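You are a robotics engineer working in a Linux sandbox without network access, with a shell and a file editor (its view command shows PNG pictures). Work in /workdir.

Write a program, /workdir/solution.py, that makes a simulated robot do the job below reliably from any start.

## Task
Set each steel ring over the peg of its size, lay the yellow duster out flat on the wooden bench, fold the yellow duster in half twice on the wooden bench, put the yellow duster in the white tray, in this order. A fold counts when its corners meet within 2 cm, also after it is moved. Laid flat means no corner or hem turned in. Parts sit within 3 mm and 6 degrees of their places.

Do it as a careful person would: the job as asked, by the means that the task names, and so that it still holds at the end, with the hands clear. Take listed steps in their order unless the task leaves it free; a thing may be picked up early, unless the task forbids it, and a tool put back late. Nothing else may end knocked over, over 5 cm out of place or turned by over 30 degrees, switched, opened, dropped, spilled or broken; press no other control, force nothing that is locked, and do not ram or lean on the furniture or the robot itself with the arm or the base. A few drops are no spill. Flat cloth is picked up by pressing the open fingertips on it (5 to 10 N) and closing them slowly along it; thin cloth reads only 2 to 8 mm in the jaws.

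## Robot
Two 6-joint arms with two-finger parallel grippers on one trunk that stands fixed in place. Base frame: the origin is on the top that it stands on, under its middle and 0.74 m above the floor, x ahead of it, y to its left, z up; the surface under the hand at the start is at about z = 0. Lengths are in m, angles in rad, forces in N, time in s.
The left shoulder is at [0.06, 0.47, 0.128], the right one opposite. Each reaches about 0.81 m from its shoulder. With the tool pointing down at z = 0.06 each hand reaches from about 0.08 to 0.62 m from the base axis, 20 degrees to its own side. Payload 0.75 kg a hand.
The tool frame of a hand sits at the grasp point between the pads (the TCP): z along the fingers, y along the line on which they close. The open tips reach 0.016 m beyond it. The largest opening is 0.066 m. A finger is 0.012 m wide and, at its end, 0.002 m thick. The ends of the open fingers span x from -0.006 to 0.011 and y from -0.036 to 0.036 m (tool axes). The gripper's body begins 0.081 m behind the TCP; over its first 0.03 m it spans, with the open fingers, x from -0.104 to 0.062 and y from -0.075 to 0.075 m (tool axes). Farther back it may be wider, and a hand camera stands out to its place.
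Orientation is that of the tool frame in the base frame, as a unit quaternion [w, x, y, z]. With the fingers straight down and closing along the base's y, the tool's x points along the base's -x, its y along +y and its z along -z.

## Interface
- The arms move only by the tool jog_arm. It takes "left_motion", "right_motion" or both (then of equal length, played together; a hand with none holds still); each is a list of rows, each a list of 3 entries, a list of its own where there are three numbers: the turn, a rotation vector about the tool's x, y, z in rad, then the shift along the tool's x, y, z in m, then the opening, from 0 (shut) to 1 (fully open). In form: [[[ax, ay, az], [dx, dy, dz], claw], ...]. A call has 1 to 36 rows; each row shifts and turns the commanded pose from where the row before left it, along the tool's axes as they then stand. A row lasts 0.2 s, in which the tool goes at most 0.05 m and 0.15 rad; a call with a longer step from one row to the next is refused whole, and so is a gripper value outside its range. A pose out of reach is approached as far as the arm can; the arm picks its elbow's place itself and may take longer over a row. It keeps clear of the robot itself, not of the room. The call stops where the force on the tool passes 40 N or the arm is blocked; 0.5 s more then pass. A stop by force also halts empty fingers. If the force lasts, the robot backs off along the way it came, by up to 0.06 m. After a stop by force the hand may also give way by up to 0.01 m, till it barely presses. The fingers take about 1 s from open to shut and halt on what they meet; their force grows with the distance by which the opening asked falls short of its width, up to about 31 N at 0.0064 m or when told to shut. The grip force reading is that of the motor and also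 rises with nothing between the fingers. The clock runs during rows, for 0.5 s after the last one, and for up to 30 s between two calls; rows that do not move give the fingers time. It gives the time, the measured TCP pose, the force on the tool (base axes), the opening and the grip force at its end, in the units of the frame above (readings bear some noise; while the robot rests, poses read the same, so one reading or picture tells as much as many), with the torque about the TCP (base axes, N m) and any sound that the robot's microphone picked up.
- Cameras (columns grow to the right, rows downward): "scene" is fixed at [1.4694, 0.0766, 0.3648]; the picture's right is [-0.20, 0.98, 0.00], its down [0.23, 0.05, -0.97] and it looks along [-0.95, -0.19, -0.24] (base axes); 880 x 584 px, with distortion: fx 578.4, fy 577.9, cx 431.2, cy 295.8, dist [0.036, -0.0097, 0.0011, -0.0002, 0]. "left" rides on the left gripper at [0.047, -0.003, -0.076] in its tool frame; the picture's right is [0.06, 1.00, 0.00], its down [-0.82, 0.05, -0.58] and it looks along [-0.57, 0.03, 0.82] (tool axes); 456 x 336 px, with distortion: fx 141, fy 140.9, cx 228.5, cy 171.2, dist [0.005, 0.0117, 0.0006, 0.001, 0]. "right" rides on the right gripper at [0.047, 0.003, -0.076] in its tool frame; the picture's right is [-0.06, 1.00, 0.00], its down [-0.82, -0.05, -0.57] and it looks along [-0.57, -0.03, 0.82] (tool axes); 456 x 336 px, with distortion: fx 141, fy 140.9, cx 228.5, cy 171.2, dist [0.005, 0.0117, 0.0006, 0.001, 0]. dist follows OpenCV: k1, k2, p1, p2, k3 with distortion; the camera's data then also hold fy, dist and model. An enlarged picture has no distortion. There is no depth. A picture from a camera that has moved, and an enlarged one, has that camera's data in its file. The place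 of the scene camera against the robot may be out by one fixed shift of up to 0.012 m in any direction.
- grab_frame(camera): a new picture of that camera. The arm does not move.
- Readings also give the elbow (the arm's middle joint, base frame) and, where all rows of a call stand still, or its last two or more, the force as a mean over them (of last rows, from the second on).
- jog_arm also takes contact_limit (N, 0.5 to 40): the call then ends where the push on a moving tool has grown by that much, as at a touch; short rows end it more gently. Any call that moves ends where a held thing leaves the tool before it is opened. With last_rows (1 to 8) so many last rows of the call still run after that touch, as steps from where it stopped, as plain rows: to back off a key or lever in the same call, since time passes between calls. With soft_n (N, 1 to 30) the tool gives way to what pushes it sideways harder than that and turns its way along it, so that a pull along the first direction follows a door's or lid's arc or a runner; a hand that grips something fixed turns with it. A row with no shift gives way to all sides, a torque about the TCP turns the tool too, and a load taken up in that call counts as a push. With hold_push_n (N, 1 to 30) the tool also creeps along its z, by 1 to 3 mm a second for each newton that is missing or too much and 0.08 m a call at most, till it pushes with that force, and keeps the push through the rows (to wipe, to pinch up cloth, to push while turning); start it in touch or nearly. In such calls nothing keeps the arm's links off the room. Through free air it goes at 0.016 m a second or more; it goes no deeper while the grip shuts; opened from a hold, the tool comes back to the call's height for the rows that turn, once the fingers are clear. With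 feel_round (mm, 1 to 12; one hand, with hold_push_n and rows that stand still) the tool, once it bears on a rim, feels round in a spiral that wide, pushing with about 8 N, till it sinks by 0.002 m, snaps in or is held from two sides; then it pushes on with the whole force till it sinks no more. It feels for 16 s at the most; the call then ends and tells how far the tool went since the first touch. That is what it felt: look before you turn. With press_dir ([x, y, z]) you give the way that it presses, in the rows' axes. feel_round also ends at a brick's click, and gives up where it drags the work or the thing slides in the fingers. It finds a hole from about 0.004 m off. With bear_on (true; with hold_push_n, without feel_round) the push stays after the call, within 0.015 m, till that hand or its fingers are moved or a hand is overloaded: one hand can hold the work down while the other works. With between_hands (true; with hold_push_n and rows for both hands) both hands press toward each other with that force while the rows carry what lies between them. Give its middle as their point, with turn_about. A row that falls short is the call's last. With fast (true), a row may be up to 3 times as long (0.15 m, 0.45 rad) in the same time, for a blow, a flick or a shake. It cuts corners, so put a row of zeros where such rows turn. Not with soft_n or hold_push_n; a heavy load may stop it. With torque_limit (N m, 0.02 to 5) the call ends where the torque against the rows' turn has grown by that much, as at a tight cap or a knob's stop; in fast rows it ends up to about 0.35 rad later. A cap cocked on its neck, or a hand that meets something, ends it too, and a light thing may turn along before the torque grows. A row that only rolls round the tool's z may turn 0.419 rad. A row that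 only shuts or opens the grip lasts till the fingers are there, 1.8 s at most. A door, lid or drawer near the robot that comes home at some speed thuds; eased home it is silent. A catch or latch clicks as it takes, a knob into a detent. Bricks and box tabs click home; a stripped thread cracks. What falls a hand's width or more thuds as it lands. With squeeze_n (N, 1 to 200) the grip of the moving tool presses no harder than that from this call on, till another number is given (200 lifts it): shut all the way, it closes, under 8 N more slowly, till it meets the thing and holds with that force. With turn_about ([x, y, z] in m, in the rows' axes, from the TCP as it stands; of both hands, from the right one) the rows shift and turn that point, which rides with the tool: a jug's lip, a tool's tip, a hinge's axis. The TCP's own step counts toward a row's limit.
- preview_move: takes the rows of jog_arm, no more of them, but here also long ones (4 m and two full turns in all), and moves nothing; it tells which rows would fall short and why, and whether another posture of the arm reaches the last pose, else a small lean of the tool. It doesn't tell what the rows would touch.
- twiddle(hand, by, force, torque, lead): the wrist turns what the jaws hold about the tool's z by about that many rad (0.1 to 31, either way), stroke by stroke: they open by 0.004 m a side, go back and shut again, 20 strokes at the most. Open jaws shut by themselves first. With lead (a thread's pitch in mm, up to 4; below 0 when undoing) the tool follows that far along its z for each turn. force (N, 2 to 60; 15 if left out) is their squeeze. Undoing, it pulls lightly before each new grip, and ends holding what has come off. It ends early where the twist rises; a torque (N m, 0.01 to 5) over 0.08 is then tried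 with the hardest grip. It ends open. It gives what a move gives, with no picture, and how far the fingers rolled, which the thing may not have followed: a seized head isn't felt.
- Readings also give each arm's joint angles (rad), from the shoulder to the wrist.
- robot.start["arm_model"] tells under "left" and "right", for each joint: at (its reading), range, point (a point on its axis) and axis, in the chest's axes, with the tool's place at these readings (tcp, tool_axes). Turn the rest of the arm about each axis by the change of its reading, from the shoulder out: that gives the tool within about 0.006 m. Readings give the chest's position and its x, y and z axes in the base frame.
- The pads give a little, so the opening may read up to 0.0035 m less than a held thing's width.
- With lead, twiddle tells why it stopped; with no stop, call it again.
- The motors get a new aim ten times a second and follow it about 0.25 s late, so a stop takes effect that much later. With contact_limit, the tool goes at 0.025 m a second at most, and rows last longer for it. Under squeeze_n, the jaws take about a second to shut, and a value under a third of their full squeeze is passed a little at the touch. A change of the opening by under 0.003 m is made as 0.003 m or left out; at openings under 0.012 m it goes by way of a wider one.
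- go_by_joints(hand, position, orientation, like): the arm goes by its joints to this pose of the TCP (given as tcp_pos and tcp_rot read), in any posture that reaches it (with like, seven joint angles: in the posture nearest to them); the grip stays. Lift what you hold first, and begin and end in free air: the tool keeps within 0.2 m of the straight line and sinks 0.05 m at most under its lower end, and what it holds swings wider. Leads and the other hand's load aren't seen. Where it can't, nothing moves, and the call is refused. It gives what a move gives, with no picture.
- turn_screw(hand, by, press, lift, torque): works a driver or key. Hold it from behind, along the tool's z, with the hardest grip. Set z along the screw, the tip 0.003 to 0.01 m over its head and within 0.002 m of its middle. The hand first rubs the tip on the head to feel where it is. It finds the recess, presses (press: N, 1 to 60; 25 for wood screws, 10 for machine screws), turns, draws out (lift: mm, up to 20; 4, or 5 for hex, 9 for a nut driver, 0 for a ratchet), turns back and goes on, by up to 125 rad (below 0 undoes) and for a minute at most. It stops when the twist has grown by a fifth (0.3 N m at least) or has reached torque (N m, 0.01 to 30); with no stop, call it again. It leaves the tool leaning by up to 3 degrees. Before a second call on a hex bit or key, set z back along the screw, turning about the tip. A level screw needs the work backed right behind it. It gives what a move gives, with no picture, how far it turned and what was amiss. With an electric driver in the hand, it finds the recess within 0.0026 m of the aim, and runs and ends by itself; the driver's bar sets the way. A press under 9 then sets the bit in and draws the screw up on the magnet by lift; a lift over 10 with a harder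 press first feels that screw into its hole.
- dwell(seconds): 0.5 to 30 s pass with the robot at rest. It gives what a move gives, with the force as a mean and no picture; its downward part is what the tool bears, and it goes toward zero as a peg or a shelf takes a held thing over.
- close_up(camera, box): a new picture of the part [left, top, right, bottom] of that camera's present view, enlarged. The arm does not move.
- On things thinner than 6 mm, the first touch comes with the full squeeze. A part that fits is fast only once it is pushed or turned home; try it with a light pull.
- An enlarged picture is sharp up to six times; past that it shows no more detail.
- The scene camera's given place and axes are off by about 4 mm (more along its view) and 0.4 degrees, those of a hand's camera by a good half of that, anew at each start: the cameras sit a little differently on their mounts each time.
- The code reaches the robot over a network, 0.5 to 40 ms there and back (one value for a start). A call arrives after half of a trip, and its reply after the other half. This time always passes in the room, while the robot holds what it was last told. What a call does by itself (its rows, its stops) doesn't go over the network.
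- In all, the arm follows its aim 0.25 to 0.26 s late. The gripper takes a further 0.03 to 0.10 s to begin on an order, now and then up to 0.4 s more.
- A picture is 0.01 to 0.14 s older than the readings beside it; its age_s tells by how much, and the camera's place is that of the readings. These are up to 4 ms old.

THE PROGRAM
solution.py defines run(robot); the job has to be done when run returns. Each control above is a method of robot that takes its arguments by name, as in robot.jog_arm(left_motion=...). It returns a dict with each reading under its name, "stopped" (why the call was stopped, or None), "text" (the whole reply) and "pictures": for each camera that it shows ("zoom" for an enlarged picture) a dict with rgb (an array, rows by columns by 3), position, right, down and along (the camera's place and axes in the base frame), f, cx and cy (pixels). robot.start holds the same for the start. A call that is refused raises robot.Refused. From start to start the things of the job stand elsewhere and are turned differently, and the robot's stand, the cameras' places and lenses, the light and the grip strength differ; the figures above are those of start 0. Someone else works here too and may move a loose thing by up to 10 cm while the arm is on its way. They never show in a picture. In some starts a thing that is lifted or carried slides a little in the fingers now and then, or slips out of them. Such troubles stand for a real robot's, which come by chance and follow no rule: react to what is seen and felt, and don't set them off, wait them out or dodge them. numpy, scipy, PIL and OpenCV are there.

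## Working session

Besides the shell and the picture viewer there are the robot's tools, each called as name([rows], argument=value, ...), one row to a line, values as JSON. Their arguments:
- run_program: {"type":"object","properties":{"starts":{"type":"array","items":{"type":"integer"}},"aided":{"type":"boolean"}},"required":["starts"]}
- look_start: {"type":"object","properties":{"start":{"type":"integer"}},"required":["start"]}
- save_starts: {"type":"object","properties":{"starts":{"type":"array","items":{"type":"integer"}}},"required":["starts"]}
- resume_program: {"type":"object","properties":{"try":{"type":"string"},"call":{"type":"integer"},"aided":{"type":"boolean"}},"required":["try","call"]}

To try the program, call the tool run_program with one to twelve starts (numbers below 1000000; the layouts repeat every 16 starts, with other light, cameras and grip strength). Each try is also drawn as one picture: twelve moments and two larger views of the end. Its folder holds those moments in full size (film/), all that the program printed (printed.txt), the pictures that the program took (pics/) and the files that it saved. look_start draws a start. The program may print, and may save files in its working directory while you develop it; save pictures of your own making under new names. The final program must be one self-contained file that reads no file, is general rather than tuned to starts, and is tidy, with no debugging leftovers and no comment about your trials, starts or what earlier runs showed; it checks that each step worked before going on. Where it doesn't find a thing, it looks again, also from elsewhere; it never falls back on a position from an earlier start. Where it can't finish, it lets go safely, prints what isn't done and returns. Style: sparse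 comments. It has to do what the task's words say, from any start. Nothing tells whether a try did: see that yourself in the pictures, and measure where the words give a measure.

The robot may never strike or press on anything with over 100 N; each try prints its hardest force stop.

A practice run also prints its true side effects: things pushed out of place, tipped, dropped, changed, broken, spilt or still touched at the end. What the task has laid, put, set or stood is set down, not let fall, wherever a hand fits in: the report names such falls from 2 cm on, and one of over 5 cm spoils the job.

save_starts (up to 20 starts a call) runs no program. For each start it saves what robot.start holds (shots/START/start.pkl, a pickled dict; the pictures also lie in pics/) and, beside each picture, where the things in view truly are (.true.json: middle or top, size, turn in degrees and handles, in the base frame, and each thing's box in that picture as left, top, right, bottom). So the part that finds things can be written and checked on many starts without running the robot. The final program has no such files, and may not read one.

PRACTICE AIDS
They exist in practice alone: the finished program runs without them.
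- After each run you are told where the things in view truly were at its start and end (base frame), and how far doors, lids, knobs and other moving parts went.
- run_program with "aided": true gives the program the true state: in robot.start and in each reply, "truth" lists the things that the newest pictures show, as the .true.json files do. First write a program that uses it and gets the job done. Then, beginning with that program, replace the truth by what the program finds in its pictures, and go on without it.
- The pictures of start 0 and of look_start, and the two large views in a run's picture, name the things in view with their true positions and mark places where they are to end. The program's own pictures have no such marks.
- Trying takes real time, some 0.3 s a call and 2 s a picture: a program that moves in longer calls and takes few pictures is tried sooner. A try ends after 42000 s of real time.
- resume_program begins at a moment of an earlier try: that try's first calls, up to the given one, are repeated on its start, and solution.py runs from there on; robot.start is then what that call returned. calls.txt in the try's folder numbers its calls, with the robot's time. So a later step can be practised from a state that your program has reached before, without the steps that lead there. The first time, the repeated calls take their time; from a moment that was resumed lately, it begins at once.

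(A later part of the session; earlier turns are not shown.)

run_program(starts=[97,105,96,98,99,100,101,102,103,104,106,109], aided=true)

```text
start 97: the program ran to its end; ended at 898 s after 703 calls; force stops 0; side effects: gauge duster is still touched; picture: runs/026_start97/film.png
truly, at the start (base frame, m): eight millimetre setting ring middle [0.706, -0.071, 0.007], turned -20.0 degrees; twelve millimetre setting ring middle [0.714, -0.162, 0.007], turned 120.0 degrees; sixteen millimetre setting ring middle [0.546, -0.191, 0.017], turned -34.0 degrees; twenty millimetre setting ring middle [0.369, -0.235, 0.017], turned 174.0 degrees; twenty-four millimetre setting ring middle [0.433, -0.091, 0.013], turned -27.0 degrees; thirty millimetre setting ring middle [0.617, -0.052, 0.007], turned -29.0 degrees; yellow duster middle [0.513, 0.066, 0.019], its own corners [[0.511, -0.01, 0.002], [0.43, 0.081, 0.004], [0.46, 0.119, 0.001], [0.616, 0.117, 0.001]], 27% lying open; wooden bench top [0.335, -0.05, 0.0], turned 90.0 degrees; white tray top [0.585, 0.37, 0.003], turned 90.0 degrees; blue t-shirt middle [0.338, -0.522, 0.044], its own corners (two of the hem, then the upper outer ends) [[0.33, -0.428, 0.003], [0.356, -0.532, 0.002], [0.209, -0.441, 0.012], [0.397, -0.453, 0.001]], the middle of its top edge [0.306, -0.632, 0.005], 12% lying open; duster tray middle [0.585, 0.37, 0.011], turned 90.0 degrees; bolt jig middle [0.465, 0.17, -0.177], turned 90.0 degrees; beige kit board middle [0.395, 0.17, -0.189], turned 90.0 degrees; ring stand middle [0.53, -0.3, 0.027], turned 90.0 degrees; hardened washer middle [0.48, 0.325, -0.18], turned 90.0 degrees
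truly, at the end (base frame, m): eight millimetre setting ring middle [0.662, -0.301, 0.033], turned 62.0 degrees; twelve millimetre setting ring middle [0.622, -0.3, 0.033], turned 139.0 degrees; sixteen millimetre setting ring middle [0.577, -0.3, 0.033], turned -42.0 degrees; twenty millimetre setting ring middle [0.526, -0.3, 0.033], turned 140.0 degrees; twenty-four millimetre setting ring middle [0.471, -0.3, 0.033], turned -94.0 degrees; thirty millimetre setting ring middle [0.409, -0.3, 0.033], turned -35.0 degrees; yellow duster middle [0.236, 0.025, 0.014], its own corners [[0.323, -0.015, 0.01], [0.318, -0.013, 0.008], [0.209, -0.021, 0.001], [0.154, -0.064, 0.028]], 29% lying open; wooden bench top [0.335, -0.05, 0.0], turned 90.0 degrees; white tray top [0.585, 0.37, 0.003], turned 90.0 degrees; blue t-shirt middle [0.338, -0.522, 0.044], its own corners (two of the hem, then the upper outer ends) [[0.33, -0.428, 0.003], [0.356, -0.532, 0.002], [0.209, -0.441, 0.012], [0.397, -0.453, 0.001]], the middle of its top edge [0.306, -0.632, 0.005], 12% lying open; plated test bolt middle [0.48, 0.015, -0.152], turned 90.0 degrees; ring stand middle [0.529, -0.3, 0.027], turned 90.0 degrees; beige kit board middle [0.395, 0.17, -0.189], turned 90.0 degrees; plated test bolt middle [0.48, -0.05, -0.152], turned 90.0 degrees; bolt jig middle [0.465, 0.17, -0.177], turned 90.0 degrees; red kit board middle [0.53, -0.22, 0.008], turned 90.0 degrees

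start 105: the program ran to its end; ended at 824 s after 675 calls; force stops 3, the hardest at 42 N; side effects: none; picture: runs/026_start105/film.png
truly, at the start (base frame, m): eight millimetre setting ring middle [0.493, 0.039, 0.007], turned -57.0 degrees; twelve millimetre setting ring middle [0.39, 0.089, 0.007], turned -12.0 degrees; sixteen millimetre setting ring middle [0.496, -0.118, 0.017], turned 165.0 degrees; twenty millimetre setting ring middle [0.261, -0.034, 0.007], turned 90.0 degrees; twenty-four millimetre setting ring middle [0.346, -0.029, 0.013], turned -42.0 degrees; thirty millimetre setting ring middle [0.648, 0.038, 0.007], turned 31.0 degrees; yellow duster middle [0.5, 0.184, 0.018], its own corners [[0.486, 0.109, 0.001], [0.41, 0.197, 0.001], [0.433, 0.237, 0.003], [0.566, 0.216, 0.003]], 27% lying open; wooden bench top [0.335, 0.05, 0.0], turned 90.0 degrees; white tray top [0.597, 0.468, 0.003], turned 91.0 degrees; blue t-shirt middle [0.338, -0.422, 0.044], its own corners (two of the hem, then the upper outer ends) [[0.33, -0.328, 0.003], [0.356, -0.432, 0.002], [0.209, -0.341, 0.012], [0.397, -0.353, 0.001]], the middle of its top edge [0.306, -0.532, 0.005], 12% lying open; duster tray middle [0.597, 0.468, 0.011], turned 91.0 degrees; ring stand middle [0.53, -0.2, 0.027], turned 90.0 degrees
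truly, at the end (base frame, m): eight millimetre setting ring middle [0.663, -0.203, 0.033], turned -66.0 degrees; twelve millimetre setting ring middle [0.622, -0.203, 0.033], turned -62.0 degrees; sixteen millimetre setting ring middle [0.577, -0.203, 0.033], turned 159.0 degrees; twenty millimetre setting ring middle [0.526, -0.203, 0.033], turned 71.0 degrees; twenty-four millimetre setting ring middle [0.47, -0.202, 0.033], turned -14.0 degrees; thirty millimetre setting ring middle [0.409, -0.202, 0.033], turned -30.0 degrees; yellow duster middle [0.573, 0.471, 0.007], its own corners [[0.51, 0.394, 0.006], [0.524, 0.407, 0.011], [0.492, 0.409, 0.017], [0.499, 0.402, 0.005]], 28% lying open; wooden bench top [0.335, 0.05, 0.0], turned 90.0 degrees; white tray top [0.597, 0.468, 0.003], turned 91.0 degrees; blue t-shirt middle [0.338, -0.422, 0.044], its own corners (two of the hem, then the upper outer ends) [[0.33, -0.328, 0.003], [0.356, -0.432, 0.002], [0.209, -0.341, 0.012], [0.397, -0.353, 0.001]], the middle of its top edge [0.306, -0.532, 0.005], 12% lying open; ring stand middle [0.529, -0.203, 0.027], turned 90.0 degrees; red kit board middle [0.53, -0.12, 0.008], turned 90.0 degrees; duster tray middle [0.597, 0.468, 0.011], turned 91.0 degrees

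start 96: the program ran to its end; ended at 820 s after 665 calls; force stops 6, the hardest at 58 N; side effects: none; picture: runs/026_start96/film.png
truly, at the start (base frame, m): eight millimetre setting ring middle [0.262, -0.141, 0.007], turned -117.0 degrees; twelve millimetre setting ring middle [0.474, -0.058, 0.007], turned 151.0 degrees; sixteen millimetre setting ring middle [0.505, -0.175, 0.017], turned 74.0 degrees; twenty millimetre setting ring middle [0.585, 0.052, 0.007], turned -152.0 degrees; twenty-four millimetre setting ring middle [0.37, -0.119, 0.017], turned 113.0 degrees; thirty millimetre setting ring middle [0.652, -0.19, 0.017], turned 75.0 degrees; yellow duster middle [0.49, 0.114, 0.019], its own corners [[0.46, 0.045, 0.001], [0.412, 0.153, 0.001], [0.454, 0.189, 0.001], [0.581, 0.144, 0.001]], 23% lying open; wooden bench top [0.335, -0.05, 0.0], turned 90.0 degrees; white tray top [0.584, 0.359, 0.003], turned 91.0 degrees; red kit board middle [0.53, -0.22, 0.008], turned 90.0 degrees; ring stand middle [0.53, -0.3, 0.027], turned 90.0 degrees
truly, at the end (base frame, m): eight millimetre setting ring middle [0.663, -0.299, 0.033], turned -165.0 degrees; twelve millimetre setting ring middle [0.623, -0.3, 0.033], turned 113.0 degrees; sixteen millimetre setting ring middle [0.577, -0.299, 0.033], turned 59.0 degrees; twenty millimetre setting ring middle [0.527, -0.299, 0.033], turned 132.0 degrees; twenty-four millimetre setting ring middle [0.471, -0.3, 0.033], turned 86.0 degrees; thirty millimetre setting ring middle [0.41, -0.3, 0.033], turned 84.0 degrees; yellow duster middle [0.578, 0.354, 0.009], its own corners [[0.543, 0.265, 0.006], [0.523, 0.277, 0.005], [0.5, 0.286, 0.005], [0.503, 0.292, 0.011]], 27%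 lying open; wooden bench top [0.335, -0.05, 0.0], turned 90.0 degrees; white tray top [0.584, 0.359, 0.003], turned 91.0 degrees; duster tray middle [0.584, 0.359, 0.011], turned 91.0 degrees; blue t-shirt middle [0.338, -0.522, 0.044], its own corners (two of the hem, then the upper outer ends) [[0.33, -0.428, 0.003], [0.356, -0.532, 0.002], [0.209, -0.441, 0.012], [0.397, -0.453, 0.001]], the middle of its top edge [0.306, -0.632, 0.005], 12% lying open; ring stand middle [0.529, -0.3, 0.027], turned 90.0 degrees; red kit board middle [0.53, -0.22, 0.008], turned 90.0 degrees

start 98: the program ran to its end; ended at 943 s after 768 calls; force stops 0; side effects: gauge duster is still touched; picture: runs/026_start98/film.png
truly, at the start (base frame, m): eight millimetre setting ring middle [0.318, -0.146, 0.007], turned 92.0 degrees; twelve millimetre setting ring middle [0.398, -0.037, 0.007], turned 13.0 degrees; sixteen millimetre setting ring middle [0.528, -0.225, 0.017], turned 167.0 degrees; twenty millimetre setting ring middle [0.564, 0.032, 0.007], turned -179.0 degrees; twenty-four millimetre setting ring middle [0.322, -0.228, 0.007], turned 113.0 degrees; thirty millimetre setting ring middle [0.643, -0.116, 0.017], turned 28.0 degrees; yellow duster middle [0.515, 0.15, 0.019], its own corners [[0.504, 0.07, 0.001], [0.43, 0.158, 0.001], [0.437, 0.196, 0.002], [0.581, 0.164, 0.001]], 26% lying open; wooden bench top [0.335, -0.05, 0.0], turned 90.0 degrees; white tray top [0.601, 0.35, 0.003], turned 88.0 degrees; blue t-shirt middle [0.338, -0.522, 0.044], its own corners (two of the hem, then the upper outer ends) [[0.33, -0.428, 0.003], [0.356, -0.532, 0.002], [0.209, -0.441, 0.012], [0.397, -0.453, 0.001]], the middle of its top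 edge [0.306, -0.632, 0.005], 12% lying open; duster tray middle [0.601, 0.35, 0.011], turned 88.0 degrees
truly, at the end (base frame, m): eight millimetre setting ring middle [0.663, -0.298, 0.033], turned 60.0 degrees; twelve millimetre setting ring middle [0.623, -0.299, 0.033], turned -25.0 degrees; sixteen millimetre setting ring middle [0.577, -0.299, 0.033], turned 155.0 degrees; twenty millimetre setting ring middle [0.527, -0.299, 0.033], turned 156.0 degrees; twenty-four millimetre setting ring middle [0.471, -0.299, 0.033], turned 85.0 degrees; thirty millimetre setting ring middle [0.41, -0.3, 0.033], turned 26.0 degrees; yellow duster middle [0.296, 0.085, 0.002], its own corners [[0.174, -0.036, 0.026], [0.176, 0.215, 0.037], [0.446, 0.229, 0.001], [0.439, -0.063, 0.004]], 98% lying open; wooden bench top [0.335, -0.05, 0.0], turned 90.0 degrees; white tray top [0.601, 0.35, 0.003], turned 88.0 degrees; grey kit board middle [0.088, 0.17, -0.189], turned 90.0 degrees; window cover middle [0.048, 0.375, -0.18], turned 90.0 degrees; oddments tray middle [0.18, -0.35, -0.187], turned 90.0 degrees; red kit board middle [0.53, -0.22, 0.008], turned 90.0 degrees; rack base middle [0.033, 0.13, -0.346], turned 90.0 degrees; green kit board middle [0.088, 0.13, -0.356], turned 90.0 degrees; ring stand middle [0.529, -0.299, 0.027], turned 90.0 degrees

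start 99: the program ran to its end; ended at 836 s after 662 calls; force stops 0; side effects: none; picture: runs/026_start99/film.png
truly, at the start (base frame, m): eight millimetre setting ring middle [0.412, -0.162, 0.017], turned -169.0 degrees; twelve millimetre setting ring middle [0.309, -0.157, 0.007], turned -54.0 degrees; sixteen millimetre setting ring middle [0.501, -0.196, 0.017], turned 138.0 degrees; twenty millimetre setting ring middle [0.386, -0.215, 0.017], turned 16.0 degrees; twenty-four millimetre setting ring middle [0.61, -0.133, 0.017], turned -127.0 degrees; thirty millimetre setting ring middle [0.486, -0.066, 0.007], turned -170.0 degrees; yellow duster middle [0.55, 0.092, 0.018], its own corners [[0.541, 0.021, 0.001], [0.464, 0.101, 0.013], [0.48, 0.149, 0.008], [0.614, 0.119, 0.001]], 26% lying open; wooden bench top [0.335, -0.05, 0.0], turned 90.0 degrees; white tray top [0.603, 0.338, 0.003], turned 88.0 degrees; red kit board middle [0.53, -0.22, 0.008], turned 90.0 degrees; ring stand middle [0.53, -0.3, 0.027], turned 90.0 degrees; duster tray middle [0.603, 0.338, 0.011], turned 88.0 degrees
truly, at the end (base frame, m): eight millimetre setting ring middle [0.664, -0.299, 0.033], turned 151.0 degrees; twelve millimetre setting ring middle [0.624, -0.299, 0.033], turned -86.0 degrees; sixteen millimetre setting ring middle [0.578, -0.299, 0.033], turned 120.0 degrees; twenty millimetre setting ring middle [0.528, -0.299, 0.033], turned -3.0 degrees; twenty-four millimetre setting ring middle [0.472, -0.299, 0.033], turned -136.0 degrees; thirty millimetre setting ring middle [0.411, -0.299, 0.033], turned 174.0 degrees; yellow duster middle [0.26, 0.037, 0.005], its own corners [[0.328, -0.029, 0.002], [0.329, -0.034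, 0.008], [0.343, -0.019, 0.002], [0.327, -0.017, 0.001]], 27% lying open; wooden bench top [0.335, -0.05, 0.0], turned 90.0 degrees; white tray top [0.603, 0.338, 0.003], turned 88.0 degrees; red kit board middle [0.53, -0.22, 0.008], turned 90.0 degrees; duster tray middle [0.603, 0.338, 0.011], turned 88.0 degrees; ring stand middle [0.53, -0.3, 0.027], turned 90.0 degrees; blue t-shirt middle [0.338, -0.522, 0.044], its own corners (two of the hem, then the upper outer ends) [[0.33, -0.428, 0.003], [0.356, -0.532, 0.002], [0.209, -0.441, 0.012], [0.397, -0.453, 0.001]], the middle of its top edge [0.306, -0.632, 0.005], 12% lying open

start 100: the program ran to its end; ended at 877 s after 683 calls; force stops 0; side effects: none; picture: runs/026_start100/film.png
truly, at the start (base frame, m): eight millimetre setting ring middle [0.284, -0.188, 0.007], turned 145.0 degrees; twelve millimetre setting ring middle [0.633, -0.164, 0.017], turned 148.0 degrees; sixteen millimetre setting ring middle [0.533, -0.197, 0.017], turned -2.0 degrees; twenty millimetre setting ring middle [0.242, -0.123, 0.007], turned -78.0 degrees; twenty-four millimetre setting ring middle [0.486, -0.087, 0.013], turned 134.0 degrees; thirty millimetre setting ring middle [0.67, -0.087, 0.013], turned -87.0 degrees; yellow duster middle [0.544, 0.089, 0.016], its own corners [[0.541, 0.022, 0.002], [0.463, 0.101, 0.012], [0.469, 0.167, 0.001], [0.638, 0.136, 0.001]], 29% lying open; wooden bench top [0.335, -0.05, 0.0], turned 90.0 degrees; white tray top [0.597, 0.349, 0.003], turned 88.0 degrees; blue t-shirt middle [0.338, -0.522, 0.044], its own corners (two of the hem, then the upper outer ends) [[0.33, -0.428, 0.003], [0.356, -0.532, 0.002], [0.209, -0.441, 0.012], [0.397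, -0.453, 0.001]], the middle of its top edge [0.306, -0.632, 0.005], 12% lying open; duster tray middle [0.597, 0.349, 0.011], turned 88.0 degrees; beige kit board middle [0.395, 0.17, -0.189], turned 90.0 degrees; ring stand middle [0.53, -0.3, 0.027], turned 90.0 degrees; plated test nut middle [0.41, 0.395, -0.183], turned 90.0 degrees; plated test nut middle [0.34, 0.405, -0.183], turned 90.0 degrees
truly, at the end (base frame, m): eight millimetre setting ring middle [0.664, -0.299, 0.033], turned 106.0 degrees; twelve millimetre setting ring middle [0.624, -0.299, 0.033], turned 141.0 degrees; sixteen millimetre setting ring middle [0.578, -0.299, 0.033], turned -15.0 degrees; twenty millimetre setting ring middle [0.527, -0.299, 0.033], turned -119.0 degrees; twenty-four millimetre setting ring middle [0.472, -0.3, 0.033], turned 62.0 degrees; thirty millimetre setting ring middle [0.411, -0.299, 0.033], turned -95.0 degrees; yellow duster middle [0.294, 0.079, 0.002], its own corners [[0.148, -0.074, 0.001], [0.148, 0.217, 0.004], [0.442, 0.228, 0.002], [0.431, -0.062, 0.012]], 99% lying open; wooden bench top [0.335, -0.05, 0.0], turned 90.0 degrees; white tray top [0.597, 0.349, 0.003], turned 88.0 degrees; red kit board middle [0.53, -0.22, 0.008], turned 90.0 degrees; ring stand middle [0.53, -0.3, 0.027], turned 90.0 degrees; beige kit board middle [0.395, 0.17, -0.189], turned 90.0 degrees; duster tray middle [0.597, 0.349, 0.011], turned 88.0 degrees; plated test nut middle [0.34, 0.405, -0.183], turned 90.0 degrees; plated test nut middle [0.41, 0.395, -0.183], turned 90.0 degrees; polished mount middle [0.173, 0.38, -0.18], turned -69.0 degrees

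start 101: the program ran to its end; ended at 928 s after 702 calls; force stops 0; side effects: gauge duster is still touched; picture: runs/026_start101/film.png
truly, at the start (base frame, m): eight millimetre setting ring middle [0.354, -0.206, 0.012], turned -87.0 degrees; twelve millimetre setting ring middle [0.697, -0.096, 0.013], turned -168.0 degrees; sixteen millimetre setting ring middle [0.492, -0.226, 0.017], turned -1.0 degrees; twenty millimetre setting ring middle [0.432, -0.047, 0.007], turned 108.0 degrees; twenty-four millimetre setting ring middle [0.424, -0.149, 0.017], turned -120.0 degrees; thirty millimetre setting ring middle [0.626, -0.216, 0.017], turned -20.0 degrees; yellow duster middle [0.566, 0.125, 0.018], its own corners [[0.563, 0.045, 0.001], [0.479, 0.121, 0.001], [0.493, 0.181, 0.001], [0.649, 0.191, 0.001]], 28% lying open; wooden bench top [0.335, -0.05, 0.0], turned 90.0 degrees; white tray top [0.592, 0.347, 0.003], turned 87.0 degrees; blue t-shirt middle [0.338, -0.522, 0.044], its own corners (two of the hem, then the upper outer ends) [[0.33, -0.428, 0.003], [0.356, -0.532, 0.002], [0.209, -0.441, 0.012], [0.397, -0.453, 0.001]], the middle of its top edge [0.306, -0.632, 0.005], 12% lying open; duster tray middle [0.592, 0.347, 0.011], turned 87.0 degrees; ring stand middle [0.53, -0.3, 0.027], turned 90.0 degrees
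truly, at the end (base frame, m): eight millimetre setting ring middle [0.663, -0.3, 0.033], turned 149.0 degrees; twelve millimetre setting ring middle [0.622, -0.3, 0.033], turned 152.0 degrees; sixteen millimetre setting ring middle [0.577, -0.3, 0.033], turned -20.0 degrees; twenty millimetre setting ring middle [0.526, -0.3, 0.033], turned 68.0 degrees; twenty-four millimetre setting ring middle [0.472, -0.3, 0.033], turned -131.0 degrees; thirty millimetre setting ring middle [0.41, -0.3, 0.033], turned -19.0 degrees; yellow duster middle [0.187, 0.084, 0.012], its own corners [[0.154, -0.067, 0.053], [0.147, 0.005, 0.003], [0.15, 0.275, 0.005], [0.235, 0.126, 0.001]], 38% lying open; wooden bench top [0.335, -0.05, 0.0], turned 90.0 degrees; white tray top [0.592, 0.347, 0.003], turned 87.0 degrees; red kit board middle [0.53, -0.22, 0.008], turned 90.0 degrees; duster tray middle [0.592, 0.347, 0.011], turned 87.0 degrees; gauge bridge middle [0.43, 0.13, -0.351], turned 90.0 degrees; blue kit board middle [0.395, 0.13, -0.35], turned 90.0 degrees; ring stand middle [0.529, -0.3, 0.027], turned 90.0 degrees; square column middle [0.425, 0.327, -0.31], turned 90.0 degrees; long test bolt middle [0.5, 0.13, -0.349], turned 180.0 degrees

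start 102: the program ran to its end; ended at 935 s after 735 calls; force stops 10, the hardest at 66 N; side effects: gauge duster is still touched; picture: runs/026_start102/film.png
truly, at the start (base frame, m): eight millimetre setting ring middle [0.467, -0.077, 0.007], turned -161.0 degrees; twelve millimetre setting ring middle [0.404, -0.193, 0.017], turned 119.0 degrees; sixteen millimetre setting ring middle [0.515, -0.215, 0.017], turned -84.0 degrees; twenty millimetre setting ring middle [0.323, -0.266, 0.007], turned -115.0 degrees; twenty-four millimetre setting ring middle [0.355, -0.115, 0.014], turned -1.0 degrees; thirty millimetre setting ring middle [0.676, -0.068, 0.007], turned 132.0 degrees; yellow duster middle [0.585, 0.099, 0.018], its own corners [[0.582, 0.039, 0.001], [0.505, 0.114, 0.023], [0.518, 0.163, 0.001], [0.648, 0.107, 0.003]], 23% lying open; wooden bench top [0.335, -0.05, 0.0], turned 90.0 degrees; white tray top [0.593, 0.353, 0.003], turned 89.0 degrees; blue t-shirt middle [0.338, -0.522, 0.044], its own corners (two of the hem, then the upper outer ends) [[0.33, -0.428, 0.003], [0.356, -0.532, 0.002], [0.209, -0.441, 0.012], [0.397, -0.453, 0.001]], the middle of its top edge [0.306, -0.632, 0.005], 12% lying open; duster tray middle [0.593, 0.353, 0.011], turned 89.0 degrees; ring stand middle [0.53, -0.3, 0.027], turned 90.0 degrees
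truly, at the end (base frame, m): eight millimetre setting ring middle [0.664, -0.298, 0.033], turned 150.0 degrees; twelve millimetre setting ring middle [0.624, -0.297, 0.033], turned 104.0 degrees; sixteen millimetre setting ring middle [0.578, -0.295, 0.033], turned -95.0 degrees; twenty millimetre setting ring middle [0.528, -0.293, 0.033], turned -133.0 degrees; twenty-four millimetre setting ring middle [0.472, -0.291, 0.033], turned 28.0 degrees; thirty millimetre setting ring middle [0.411, -0.288, 0.033], turned 122.0 degrees; yellow duster middle [0.267, 0.187, 0.014], its own corners [[0.236, 0.193, 0.001], [0.343, 0.015, 0.004], [0.194, 0.13, 0.013], [0.252, 0.35, 0.084]], 46% lying open; wooden bench top [0.335, -0.05, 0.0], turned 90.0 degrees; white tray top [0.593, 0.353, 0.003], turned 89.0 degrees; blue t-shirt middle [0.338, -0.522, 0.044], its own corners (two of the hem, then the upper outer ends) [[0.33, -0.428, 0.003], [0.356, -0.532, 0.002], [0.209, -0.441, 0.012], [0.397, -0.453, 0.001]], the middle of its top edge [0.306, -0.632, 0.005], 12% lying open; ring stand middle [0.53, -0.293, 0.027], turned 88.0 degrees; red kit board middle [0.53, -0.22, 0.008], turned 90.0 degrees; duster tray middle [0.593, 0.353, 0.011], turned 89.0 degrees; beige kit board middle [0.395, 0.17, -0.189], turned 90.0 degrees; grey kit board middle [0.088, 0.17, -0.189], turned 90.0 degrees

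start 103: the program ran to its end; ended at 829 s after 669 calls; force stops 0; side effects: gauge duster is still touched; picture: runs/026_start103/film.png
truly, at the start (base frame, m): eight millimetre setting ring middle [0.464, -0.198, 0.017], turned -150.0 degrees; twelve millimetre setting ring middle [0.688, -0.231, 0.017], turned -68.0 degrees; sixteen millimetre setting ring middle [0.542, -0.191, 0.017], turned -29.0 degrees; twenty millimetre setting ring middle [0.38, -0.135, 0.017], turned -128.0 degrees; twenty-four millimetre setting ring middle [0.466, -0.077, 0.007], turned 33.0 degrees; thirty millimetre setting ring middle [0.664, -0.139, 0.017], turned -76.0 degrees; yellow duster middle [0.492, 0.07, 0.018], its own corners [[0.483, -0.016, 0.001], [0.403, 0.088, 0.002], [0.43, 0.113, 0.012], [0.552, 0.102, 0.003]], 24% lying open; wooden bench top [0.335, -0.05, 0.0], turned 90.0 degrees; white tray top [0.593, 0.354, 0.003], turned 88.0 degrees; blue t-shirt middle [0.338, -0.522, 0.044], its own corners (two of the hem, then the upper outer ends) [[0.33, -0.428, 0.003], [0.356, -0.532, 0.002], [0.209, -0.441, 0.012], [0.397, -0.453, 0.001]], the middle of its top edge [0.306, -0.632, 0.005], 12% lying open; duster tray middle [0.593, 0.354, 0.011], turned 88.0 degrees; ring stand middle [0.53, -0.3, 0.027], turned 90.0 degrees
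truly, at the end (base frame, m): eight millimetre setting ring middle [0.664, -0.3, 0.033], turned -166.0 degrees; twelve millimetre setting ring middle [0.623, -0.3, 0.033], turned -74.0 degrees; sixteen millimetre setting ring middle [0.577, -0.3, 0.033], turned -31.0 degrees; twenty millimetre setting ring middle [0.527, -0.299, 0.033], turned -157.0 degrees; twenty-four millimetre setting ring middle [0.472, -0.299, 0.033], turned -9.0 degrees; thirty millimetre setting ring middle [0.411, -0.3, 0.033], turned -76.0 degrees; yellow duster middle [0.259, -0.126, 0.097], its own corners [[0.309, -0.134, 0.019], [0.308, -0.141, 0.025], [0.326, -0.106, 0.021], [0.322, -0.123, 0.018]], 8% lying open; wooden bench top [0.335, -0.05, 0.0], turned 90.0 degrees; white tray top [0.593, 0.354, 0.003], turned 88.0 degrees; red kit board middle [0.53, -0.22, 0.008], turned 90.0 degrees; ring stand middle [0.53, -0.3, 0.027], turned 90.0 degrees; blue t-shirt middle [0.338, -0.522, 0.044], its own corners (two of the hem, then the upper outer ends) [[0.33, -0.428, 0.003], [0.356, -0.532, 0.002], [0.209, -0.441, 0.012], [0.397, -0.453, 0.001]], the middle of its top edge [0.306, -0.632, 0.005], 12% lying open

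start 104: the program ran to its end; ended at 788 s after 626 calls; force stops 0; side effects: none; picture: runs/026_start104/film.png
truly, at the start (base frame, m): eight millimetre setting ring middle [0.689, -0.174, 0.017], turned 74.0 degrees; twelve millimetre setting ring middle [0.619, -0.003, 0.007], turned -25.0 degrees; sixteen millimetre setting ring middle [0.577, -0.184, 0.017], turned 68.0 degrees; twenty millimetre setting ring middle [0.438, -0.135, 0.017], turned -77.0 degrees; twenty-four millimetre setting ring middle [0.337, -0.156, 0.007], turned 20.0 degrees; thirty millimetre setting ring middle [0.396, -0.036, 0.007], turned -158.0 degrees; yellow duster middle [0.453, 0.097, 0.018], its own corners [[0.439, 0.032, 0.001], [0.391, 0.107, 0.001], [0.389, 0.165, 0.001], [0.525, 0.106, 0.001]], 24% lying open; wooden bench top [0.335, -0.05, 0.0], turned 90.0 degrees; white tray top [0.601, 0.358, 0.003], turned 94.0 degrees; blue t-shirt middle [0.338, -0.522, 0.044], its own corners (two of the hem, then the upper outer ends) [[0.33, -0.428, 0.003], [0.356, -0.532, 0.002], [0.209, -0.441, 0.012], [0.397, -0.453, 0.001]], the middle of its top edge [0.306, -0.632, 0.005], 12% lying open; ring stand middle [0.53, -0.3, 0.027], turned 90.0 degrees; duster tray middle [0.601, 0.358, 0.011], turned 94.0 degrees
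truly, at the end (base frame, m): eight millimetre setting ring middle [0.664, -0.299, 0.033], turned 60.0 degrees; twelve millimetre setting ring middle [0.623, -0.299, 0.033], turned -47.0 degrees; sixteen millimetre setting ring middle [0.578, -0.299, 0.033], turned 61.0 degrees; twenty millimetre setting ring middle [0.527, -0.299, 0.033], turned -99.0 degrees; twenty-four millimetre setting ring middle [0.472, -0.299, 0.033], turned 16.0 degrees; thirty millimetre setting ring middle [0.411, -0.298, 0.033], turned 175.0 degrees; yellow duster middle [0.584, 0.353, 0.007], its own corners [[0.525, 0.273, 0.006], [0.523, 0.281, 0.017], [0.548, 0.258, 0.009], [0.535, 0.272, 0.005]], 27% lying open; wooden bench top [0.335, -0.05, 0.0], turned 90.0 degrees; white tray top [0.601, 0.358, 0.003], turned 94.0 degrees; duster tray middle [0.601, 0.358, 0.011], turned 94.0 degrees; blue t-shirt middle [0.338, -0.522, 0.044], its own corners (two of the hem, then the upper outer ends) [[0.33, -0.428, 0.003], [0.356, -0.532, 0.002], [0.209, -0.441, 0.012], [0.397, -0.453, 0.001]], the middle of its top edge [0.306, -0.632, 0.005], 12% lying open; ring stand middle [0.53, -0.299, 0.027], turned 90.0 degrees; red kit board middle [0.53, -0.22, 0.008], turned 90.0 degrees

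start 106: the program ran to its end; ended at 990 s after 769 calls; force stops 0; side effects: gauge duster is still touched; picture: runs/026_start106/film.png
truly, at the start (base frame, m): eight millimetre setting ring middle [0.617, -0.219, 0.017], turned 170.0 degrees; twelve millimetre setting ring middle [0.701, -0.162, 0.015], turned -145.0 degrees; sixteen millimetre setting ring middle [0.492, -0.186, 0.017], turned 7.0 degrees; twenty millimetre setting ring middle [0.33, -0.255, 0.007], turned -155.0 degrees; twenty-four millimetre setting ring middle [0.42, -0.089, 0.013], turned -69.0 degrees; thirty millimetre setting ring middle [0.563, -0.113, 0.017], turned 1.0 degrees; yellow duster middle [0.546, 0.135, 0.018], its own corners [[0.55, 0.053, 0.001], [0.462, 0.133, 0.005], [0.462, 0.184, 0.001], [0.656, 0.185, 0.001]], 28% lying open; wooden bench top [0.335, -0.05, 0.0], turned 90.0 degrees; white tray top [0.595, 0.389, 0.003], turned 91.0 degrees; blue t-shirt middle [0.338, -0.522, 0.044], its own corners (two of the hem, then the upper outer ends) [[0.33, -0.428, 0.003], [0.356, -0.532, 0.002], [0.209, -0.441, 0.012], [0.397, -0.453, 0.001]], the middle of its top edge [0.306, -0.632, 0.005], 12% lying open; duster tray middle [0.595, 0.389, 0.011], turned 91.0 degrees; ring stand middle [0.53, -0.3, 0.027], turned 90.0 degrees
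truly, at the end (base frame, m): eight millimetre setting ring middle [0.664, -0.3, 0.033], turned 150.0 degrees; twelve millimetre setting ring middle [0.623, -0.3, 0.033], turned -142.0 degrees; sixteen millimetre setting ring middle [0.577, -0.3, 0.033], turned -13.0 degrees; twenty millimetre setting ring middle [0.527, -0.3, 0.033], turned -173.0 degrees; twenty-four millimetre setting ring middle [0.471, -0.3, 0.033], turned -131.0 degrees; thirty millimetre setting ring middle [0.41, -0.3, 0.033], turned -8.0 degrees; yellow duster middle [0.242, 0.043, 0.007], its own corners [[0.312, 0.191, 0.001], [0.298, 0.185, 0.004], [0.304, -0.107, 0.001], [0.291, -0.086, 0.002]], 45% lying open; wooden bench top [0.335, -0.05, 0.0], turned 90.0 degrees; white tray top [0.595, 0.389, 0.003], turned 91.0 degrees; red kit board middle [0.53, -0.22, 0.008], turned 90.0 degrees; ring stand middle [0.529, -0.3, 0.027], turned 90.0 degrees

start 109: the program ran to its end; ended at 935 s after 736 calls; force stops 0; side effects: none; picture: runs/026_start109/film.png
truly, at the start (base frame, m): eight millimetre setting ring middle [0.417, 0.012, 0.007], turned 128.0 degrees; twelve millimetre setting ring middle [0.721, -0.246, 0.007], turned -90.0 degrees; sixteen millimetre setting ring middle [0.533, -0.176, 0.017], turned 77.0 degrees; twenty millimetre setting ring middle [0.494, -0.094, 0.014], turned -52.0 degrees; twenty-four millimetre setting ring middle [0.385, -0.172, 0.017], turned -85.0 degrees; thirty millimetre setting ring middle [0.698, -0.084, 0.012], turned 14.0 degrees; yellow duster middle [0.528, 0.116, 0.02], its own corners [[0.525, 0.03, 0.001], [0.444, 0.125, 0.007], [0.457, 0.183, 0.001], [0.647, 0.145, 0.001]], 28% lying open;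 wooden bench top [0.335, -0.05, 0.0], turned 90.0 degrees; white tray top [0.608, 0.392, 0.003], turned 93.0 degrees; blue t-shirt middle [0.338, -0.522, 0.044], its own corners (two of the hem, then the upper outer ends) [[0.33, -0.428, 0.003], [0.356, -0.532, 0.002], [0.209, -0.441, 0.012], [0.397, -0.453, 0.001]], the middle of its top edge [0.306, -0.632, 0.005], 12% lying open; ring stand middle [0.53, -0.3, 0.027], turned 90.0 degrees
truly, at the end (base frame, m): eight millimetre setting ring middle [0.663, -0.3, 0.033], turned 105.0 degrees; twelve millimetre setting ring middle [0.623, -0.299, 0.033], turned -91.0 degrees; sixteen millimetre setting ring middle [0.577, -0.3, 0.033], turned 63.0 degrees; twenty millimetre setting ring middle [0.527, -0.299, 0.033], turned -118.0 degrees; twenty-four millimetre setting ring middle [0.471, -0.3, 0.033], turned -47.0 degrees; thirty millimetre setting ring middle [0.41, -0.3, 0.033], turned 3.0 degrees; yellow duster middle [0.244, 0.069, 0.003], its own corners [[0.134, 0.249, 0.01], [0.417, 0.17, 0.004], [0.31, -0.091, 0.002], [0.183, -0.008, 0.006]], 85% lying open; wooden bench top [0.335, -0.05, 0.0], turned 90.0 degrees; white tray top [0.608, 0.392, 0.003], turned 93.0 degrees; blue t-shirt middle [0.338, -0.522, 0.044], its own corners (two of the hem, then the upper outer ends) [[0.33, -0.428, 0.003], [0.356, -0.532, 0.002], [0.209, -0.441, 0.012], [0.397, -0.453, 0.001]], the middle of its top edge [0.306, -0.632, 0.005], 12% lying open; ring stand middle [0.529, -0.3, 0.027], turned 90.0 degrees; red kit board middle [0.53, -0.22, 0.008], turned 90.0 degrees
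```

```bash
cd /workdir; for s in 97 105 96 98 99 100; do echo "== $s"; grep -E '^(SEATED|DONE|TROUBLE|MEASURE|SHORT|Traceback)' runs/026_start$s/log.txt | cut -c1-260; done
```

```text
== 97
TROUBLE the 8 mm ring slipped out
SEATED {8, 12, 16, 20, 24, 30} 256.4 OFF [-0.0043  0.0027  0.    ]
MEASURE 0 blunt [-1, 8, 5, 4] sides [292, 289, 294, 293] dents [2, 3, 1, 1] moved [[1, 0], [-1, -2], [2, -2], [2, 0]] own [0, 1, 2, 3] z [1, 1, 1, 9] err [[-6, 5], [-1, -2], [-2, 4], [-6, 4]]
MEASURE 0 blunt [0, 3, 5, 5] sides [291, 289, 294, 293] dents [2, 2, 1, 1] moved [[-1, 1], [-1, 0], [0, 0], [-1, 0]] own [0, 1, 2, 3] z [1, 1, 1, 9] err [[-6, 5], [-5, 0], [-3, 4], [-7, 4]]
MEASURE 1 blunt [2, 3, 5, 1] sides [145, 300, 146, 297] dents [1, 0, 0, 1] moved [[1, -2], [0, -2], [1, -1], [1, -1]]
DONE True 506.8
MEASURE 0 blunt [6, 5, 7, 2] sides [292, 292, 289, 293] dents [2, 1, 1, 0] moved [[0, 0], [1, -1], [0, -1], [1, 0]] own [3, 0, 1, 2] z [10, 1, 1, 5] err [[-6, -4], [-3, -3], [-1, 6], [-4, 0]]
MEASURE 1 blunt [0, 6, 5, 4] sides [143, 298, 145, 296] dents [1, 1, 0, 1] moved [[0, 1], [-1, -1], [0, 0], [1, 0]]
== 105
SEATED {8, 12, 16, 20, 24, 30} 248.2 OFF [0.003  0.0007 0.    ]
MEASURE 0 blunt [-11, 11, -3, 3] sides [259, 280, 287, 278] dents [2, 4, 2, 3] moved [[-1, 0], [-2, 1], [-1, 1], [-2, 1]] own [2, 1, 0, 3] z [2, 6, 16, 1] err [[2, 8], [8, -10], [1, -7], [0, -3]]
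MEASURE 0 blunt [-9, 10, -3, 2] sides [259, 280, 288, 281] dents [1, 3, 2, 3] moved [[1, -1], [1, 0], [2, -1], [1, 0]] own [2, 1, 0, 3] z [1, 8, 16, 1] err [[1, 5], [10, -6], [2, -8], [1, -3]]
MEASURE 0 blunt [8, 8, 3, -1] sides [291, 293, 288, 288] dents [2, 2, 1, 1] moved [[1, 0], [0, 1], [1, 1], [0, 0]] own [1, 2, 3, 0] z [8, 18, 2, 4] err [[-1, -9], [9, -2], [3, -2], [6, -2]]
MEASURE 0 blunt [9, 2, 2, 0] sides [286, 290, 288, 288] dents [2, 1, 1, 0] moved [[0, 0], [-1, 2], [0, 0], [-1, 0]] own [1, 2, 3, 0] z [8, 4, 2, 4] err [[-1, -7], [8, 3], [3, -2], [6, -2]]
MEASURE 0 blunt [0, 8, 1, 1] sides [293, 291, 291, 292] dents [1, 0, 1, 2] moved [[1, 0], [0, 0], [0, 0], [-1, 0]] own [2, 1, 0, 3] z [2, 6, 1, 1] err [[2, 1], [7, -7], [-1, 1], [2, -3]]
MEASURE 1 blunt [3, 2, 1, 2] sides [147, 295, 145, 294] dents [1, 1, 0, 1] moved [[1, -1], [0, -1], [1, 0], [0, 0]]
DONE True 823.8
== 96
SEATED {8, 12, 16, 20, 24, 30} 219.6 OFF [ 0.0027 -0.0008 -0.    ]
MEASURE 0 blunt [0, 14, -1, 99] sides [291, 290, 292, 293] dents [2, 0, 49, 77] moved [[1, 0], [1, 0], [0, 1], [0, 0]] own [2, 3, 0, 1] z [8, 1, 1, 1] err [[2, 3], [14, -20], [-1, -3], [-61, 86]]
TROUBLE an arm is held up
TROUBLE an arm is held up
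MEASURE 0 blunt [-3, 11, 5, 3] sides [291, 288, 294, 292] dents [1, 2, 1, 2] moved [[0, 0], [0, 0], [0, 0], [-2, 0]] own [0, 3, 2, 1] z [1, 8, 6, 1] err [[4, 3], [14, -11], [4, 0], [4, 2]]
MEASURE 0 blunt [-2, 10, 5, 3] sides [292, 292, 294, 292] dents [2, 2, 2, 2] moved [[0, 1], [-1, 0], [0, 1], [-2, 0]] own [0, 3, 2, 1] z [1, 9, 7, 1] err [[3, 2], [11, -7], [4, 1], [4, 2]]
MEASURE 0 blunt [4, 0, 4, 0] sides [293, 290, 294, 294] dents [2, 2, 1, 1] moved [[-1, 0], [1, -1], [1, 0], [0, 0]] own [3, 0, 1, 2] z [4, 1, 5, 1] err [[-1, -2], [0, 1], [0, 2], [2, -3]]
MEASURE 1 blunt [2, 0, 3, 3] sides [146, 297, 146, 296] dents [1, 1, 1, 1] moved [[0, 0], [-1, 1], [-1, 1], [0, 0]]
DONE True 819.5
== 98
SEATED {8, 12, 16, 20, 24, 30} 214.3 OFF [ 0.0001 -0.0004 -0.    ]
MEASURE 0 blunt [0, 4, 1, 21] sides [290, 284, 268, 292] dents [2, 3, 3, 18] moved [[0, 2], [0, 3], [-1, 4], [-2, 2]] own [2, 3, 0, 1] z [8, 1, 1, 30] err [[-3, 3], [-1, -1], [-8, 4], [-28, 36]]
MEASURE 0 blunt [0, 4, 1, 8] sides [290, 285, 288, 289] dents [2, 3, 2, 3] moved [[0, 0], [0, 0], [-2, 1], [-3, 0]] own [2, 3, 0, 1] z [9, 1, 1, 17] err [[-3, 4], [-2, 0], [-8, 4], [-7, 6]]
MEASURE 0 blunt [4, 1, 11, 1] sides [292, 290, 292, 292] dents [0, 2, 1, 1] moved [[-1, 0], [1, -1], [1, 1], [-2, 0]] own [3, 2, 1, 0] z [8, 1, 1, 6] err [[-6, 1], [-3, 4], [8, 19], [-4, 1]]
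MEASURE 0 blunt [4, 1, 11, 1] sides [291, 289, 292, 292] dents [1, 1, 1, 1] moved [[-1, 0], [1, 0], [1, 1], [-1, 0]] own [3, 2, 1, 0] z [8, 1, 1, 6] err [[-5, 1], [-3, 5], [8, 19], [-5, 1]]
MEASURE 0 blunt [1, 1, 1, 12] sides [294, 291, 295, 295] dents [2, 2, 2, 1] moved [[-1, -1], [0, 1], [0, 0], [-2, 0]] own [2, 3, 0, 1] z [4, 1, 1, 15] err [[-4, 3], [-5, 3], [-6, 3], [-18, 10]]
MEASURE 0 blunt [1, 1, 2, 11] sides [295, 291, 295, 295] dents [2, 3, 1, 1] moved [[-1, -1], [0, -1], [-1, -1], [-2, 0]] own [2, 3, 0, 1] z [4, 1, 1, 17] err [[-4, 2], [-4, 3], [-6, 3], [-15, 7]]
MEASURE 0 blunt [4, 1, 3, 1] sides [294, 294, 293, 293] dents [2, 1, 1, 1] moved [[0, 0], [0, 0], [1, 0], [-1, 0]] own [3, 2, 1, 0] z [9, 1, 1, 1] err [[-6, 0], [-5, 3], [-3, 2], [-7, -2]]
MEASURE 1 blunt [2, 1, 5, 3] sides [147, 298, 147, 296] dents [1, 1, 1, 1] moved [[1, 0], [0, 0], [0, 0], [1, 0]]
DONE True 712.5
TROUBLE the duster slipped or an arm was held up
MEASURE 0 blunt [4, 2, 12, 1] sides [294, 290, 287, 287] dents [2, 1, 1, 1] moved [[0, 1], [0, 0], [0, 0], [-1, 0]] own [3, 0, 1, 2] z [6, 1, 13, 7] err [[-6, 0], [-4, 3], [8, 16], [-6, -2]]
MEASURE 0 blunt [4, 3, 11, 0] sides [294, 290, 285, 287] dents [2, 1, 2, 1] moved [[0, 1], [0, -1], [0, 0], [-1, 0]] own [3, 0, 1, 2] z [6, 1, 16, 7] err [[-6, 0], [-4, 2], [4, 9], [-6, -2]]
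== 99
SEATED {8, 12, 16, 20, 24, 30} 169.4 OFF [0.0035 0.0003 0.    ]
TROUBLE a corner of the duster is not where it was
TROUBLE no second corner shows
TROUBLE the duster slipped or an arm was held up
MEASURE 0 blunt [-1, 8, 4, 3] sides [282, 292, 289, 280] dents [3, 5, 1, 0] moved [[0, 2], [-2, -1], [0, 1], [-1, 1]] own [2, 1, 0, 3] z [9, 9, 1, 1] err [[-2, 12], [8, -4], [2, 4], [3, 4]]
MEASURE 0 blunt [0, 5, 4, 3] sides [281, 290, 289, 281] dents [3, 5, 2, 0] moved [[0, 0], [0, 1], [0, 0], [-2, 0]] own [2, 1, 0, 3] z [9, 7, 1, 1] err [[-2, 12], [8, 2], [2, 4], [3, 5]]
MEASURE 1 blunt [0, 6, 5, 5] sides [152, 296, 146, 294] dents [2, 1, 1, 3] moved [[1, 0], [2, -2], [2, 1], [1, 0]]
DONE True 577.4
MEASURE 0 blunt [-1, 4, 10, 2] sides [289, 289, 292, 289] dents [2, 1, 1, 2] moved [[0, -1], [1, 0], [-1, 1], [0, 0]] own [1, 2, 3, 0] z [1, 1, 11, 2] err [[7, 1], [7, 2], [9, 12], [2, 1]]
MEASURE 0 blunt [-1, 4, 7, 2] sides [290, 292, 292, 288] dents [3, 1, 1, 2] moved [[0, 0], [1, 0], [0, 0], [-1, 0]] own [1, 2, 3, 0] z [1, 1, 5, 2] err [[6, 1], [7, 2], [4, 8], [2, 1]]
MEASURE 1 blunt [1, 4, 6, 2] sides [144, 294, 144, 295] dents [1, 1, 0, 1] moved [[0, 1], [0, -1], [0, 0], [0, 0]]
== 100
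SEATED {8, 12, 16, 20, 24, 30} 202.2 OFF [-0.0048 -0.0033 -0.    ]
MEASURE 0 blunt [-1, 5, 0, 5] sides [292, 288, 293, 292] dents [2, 1, 1, 0] moved [[-3, 0], [-2, 2], [-2, 1], [-3, 1]] own [0, 1, 2, 3] z [1, 1, 2, 7] err [[-5, 3], [-2, -6], [-6, -2], [-6, 0]]
MEASURE 1 blunt [2, 3, 0, 2] sides [144, 297, 145, 296] dents [1, 1, 1, 0] moved [[1, -1], [1, -2], [1, 0], [1, 1]]
DONE True 433.4
MEASURE 0 blunt [2, 5, 0, 5] sides [287, 290, 293, 286] dents [1, 1, 1, 1] moved [[-1, 0], [0, 1], [0, 1], [-1, 0]] own [0, 1, 2, 3] z [4, 1, 3, 8] err [[2, -8], [1, -4], [-5, -6], [-3, 2]]
MEASURE 1 blunt [4, 7, 0, 0] sides [144, 296, 144, 295] dents [1, 2, 1, 1] moved [[1, -1], [-1, 0], [0, 0], [0, 0]]
MEASURE 0 blunt [-2, 9, 1, 5] sides [292, 288, 292, 290] dents [3, 0, 1, 2] moved [[-1, 2], [0, 1], [0, 0], [-1, 0]] own [0, 3, 2, 1] z [1, 12, 2, 4] err [[-4, 4], [4, -7], [-4, -5], [-2, 3]]
```

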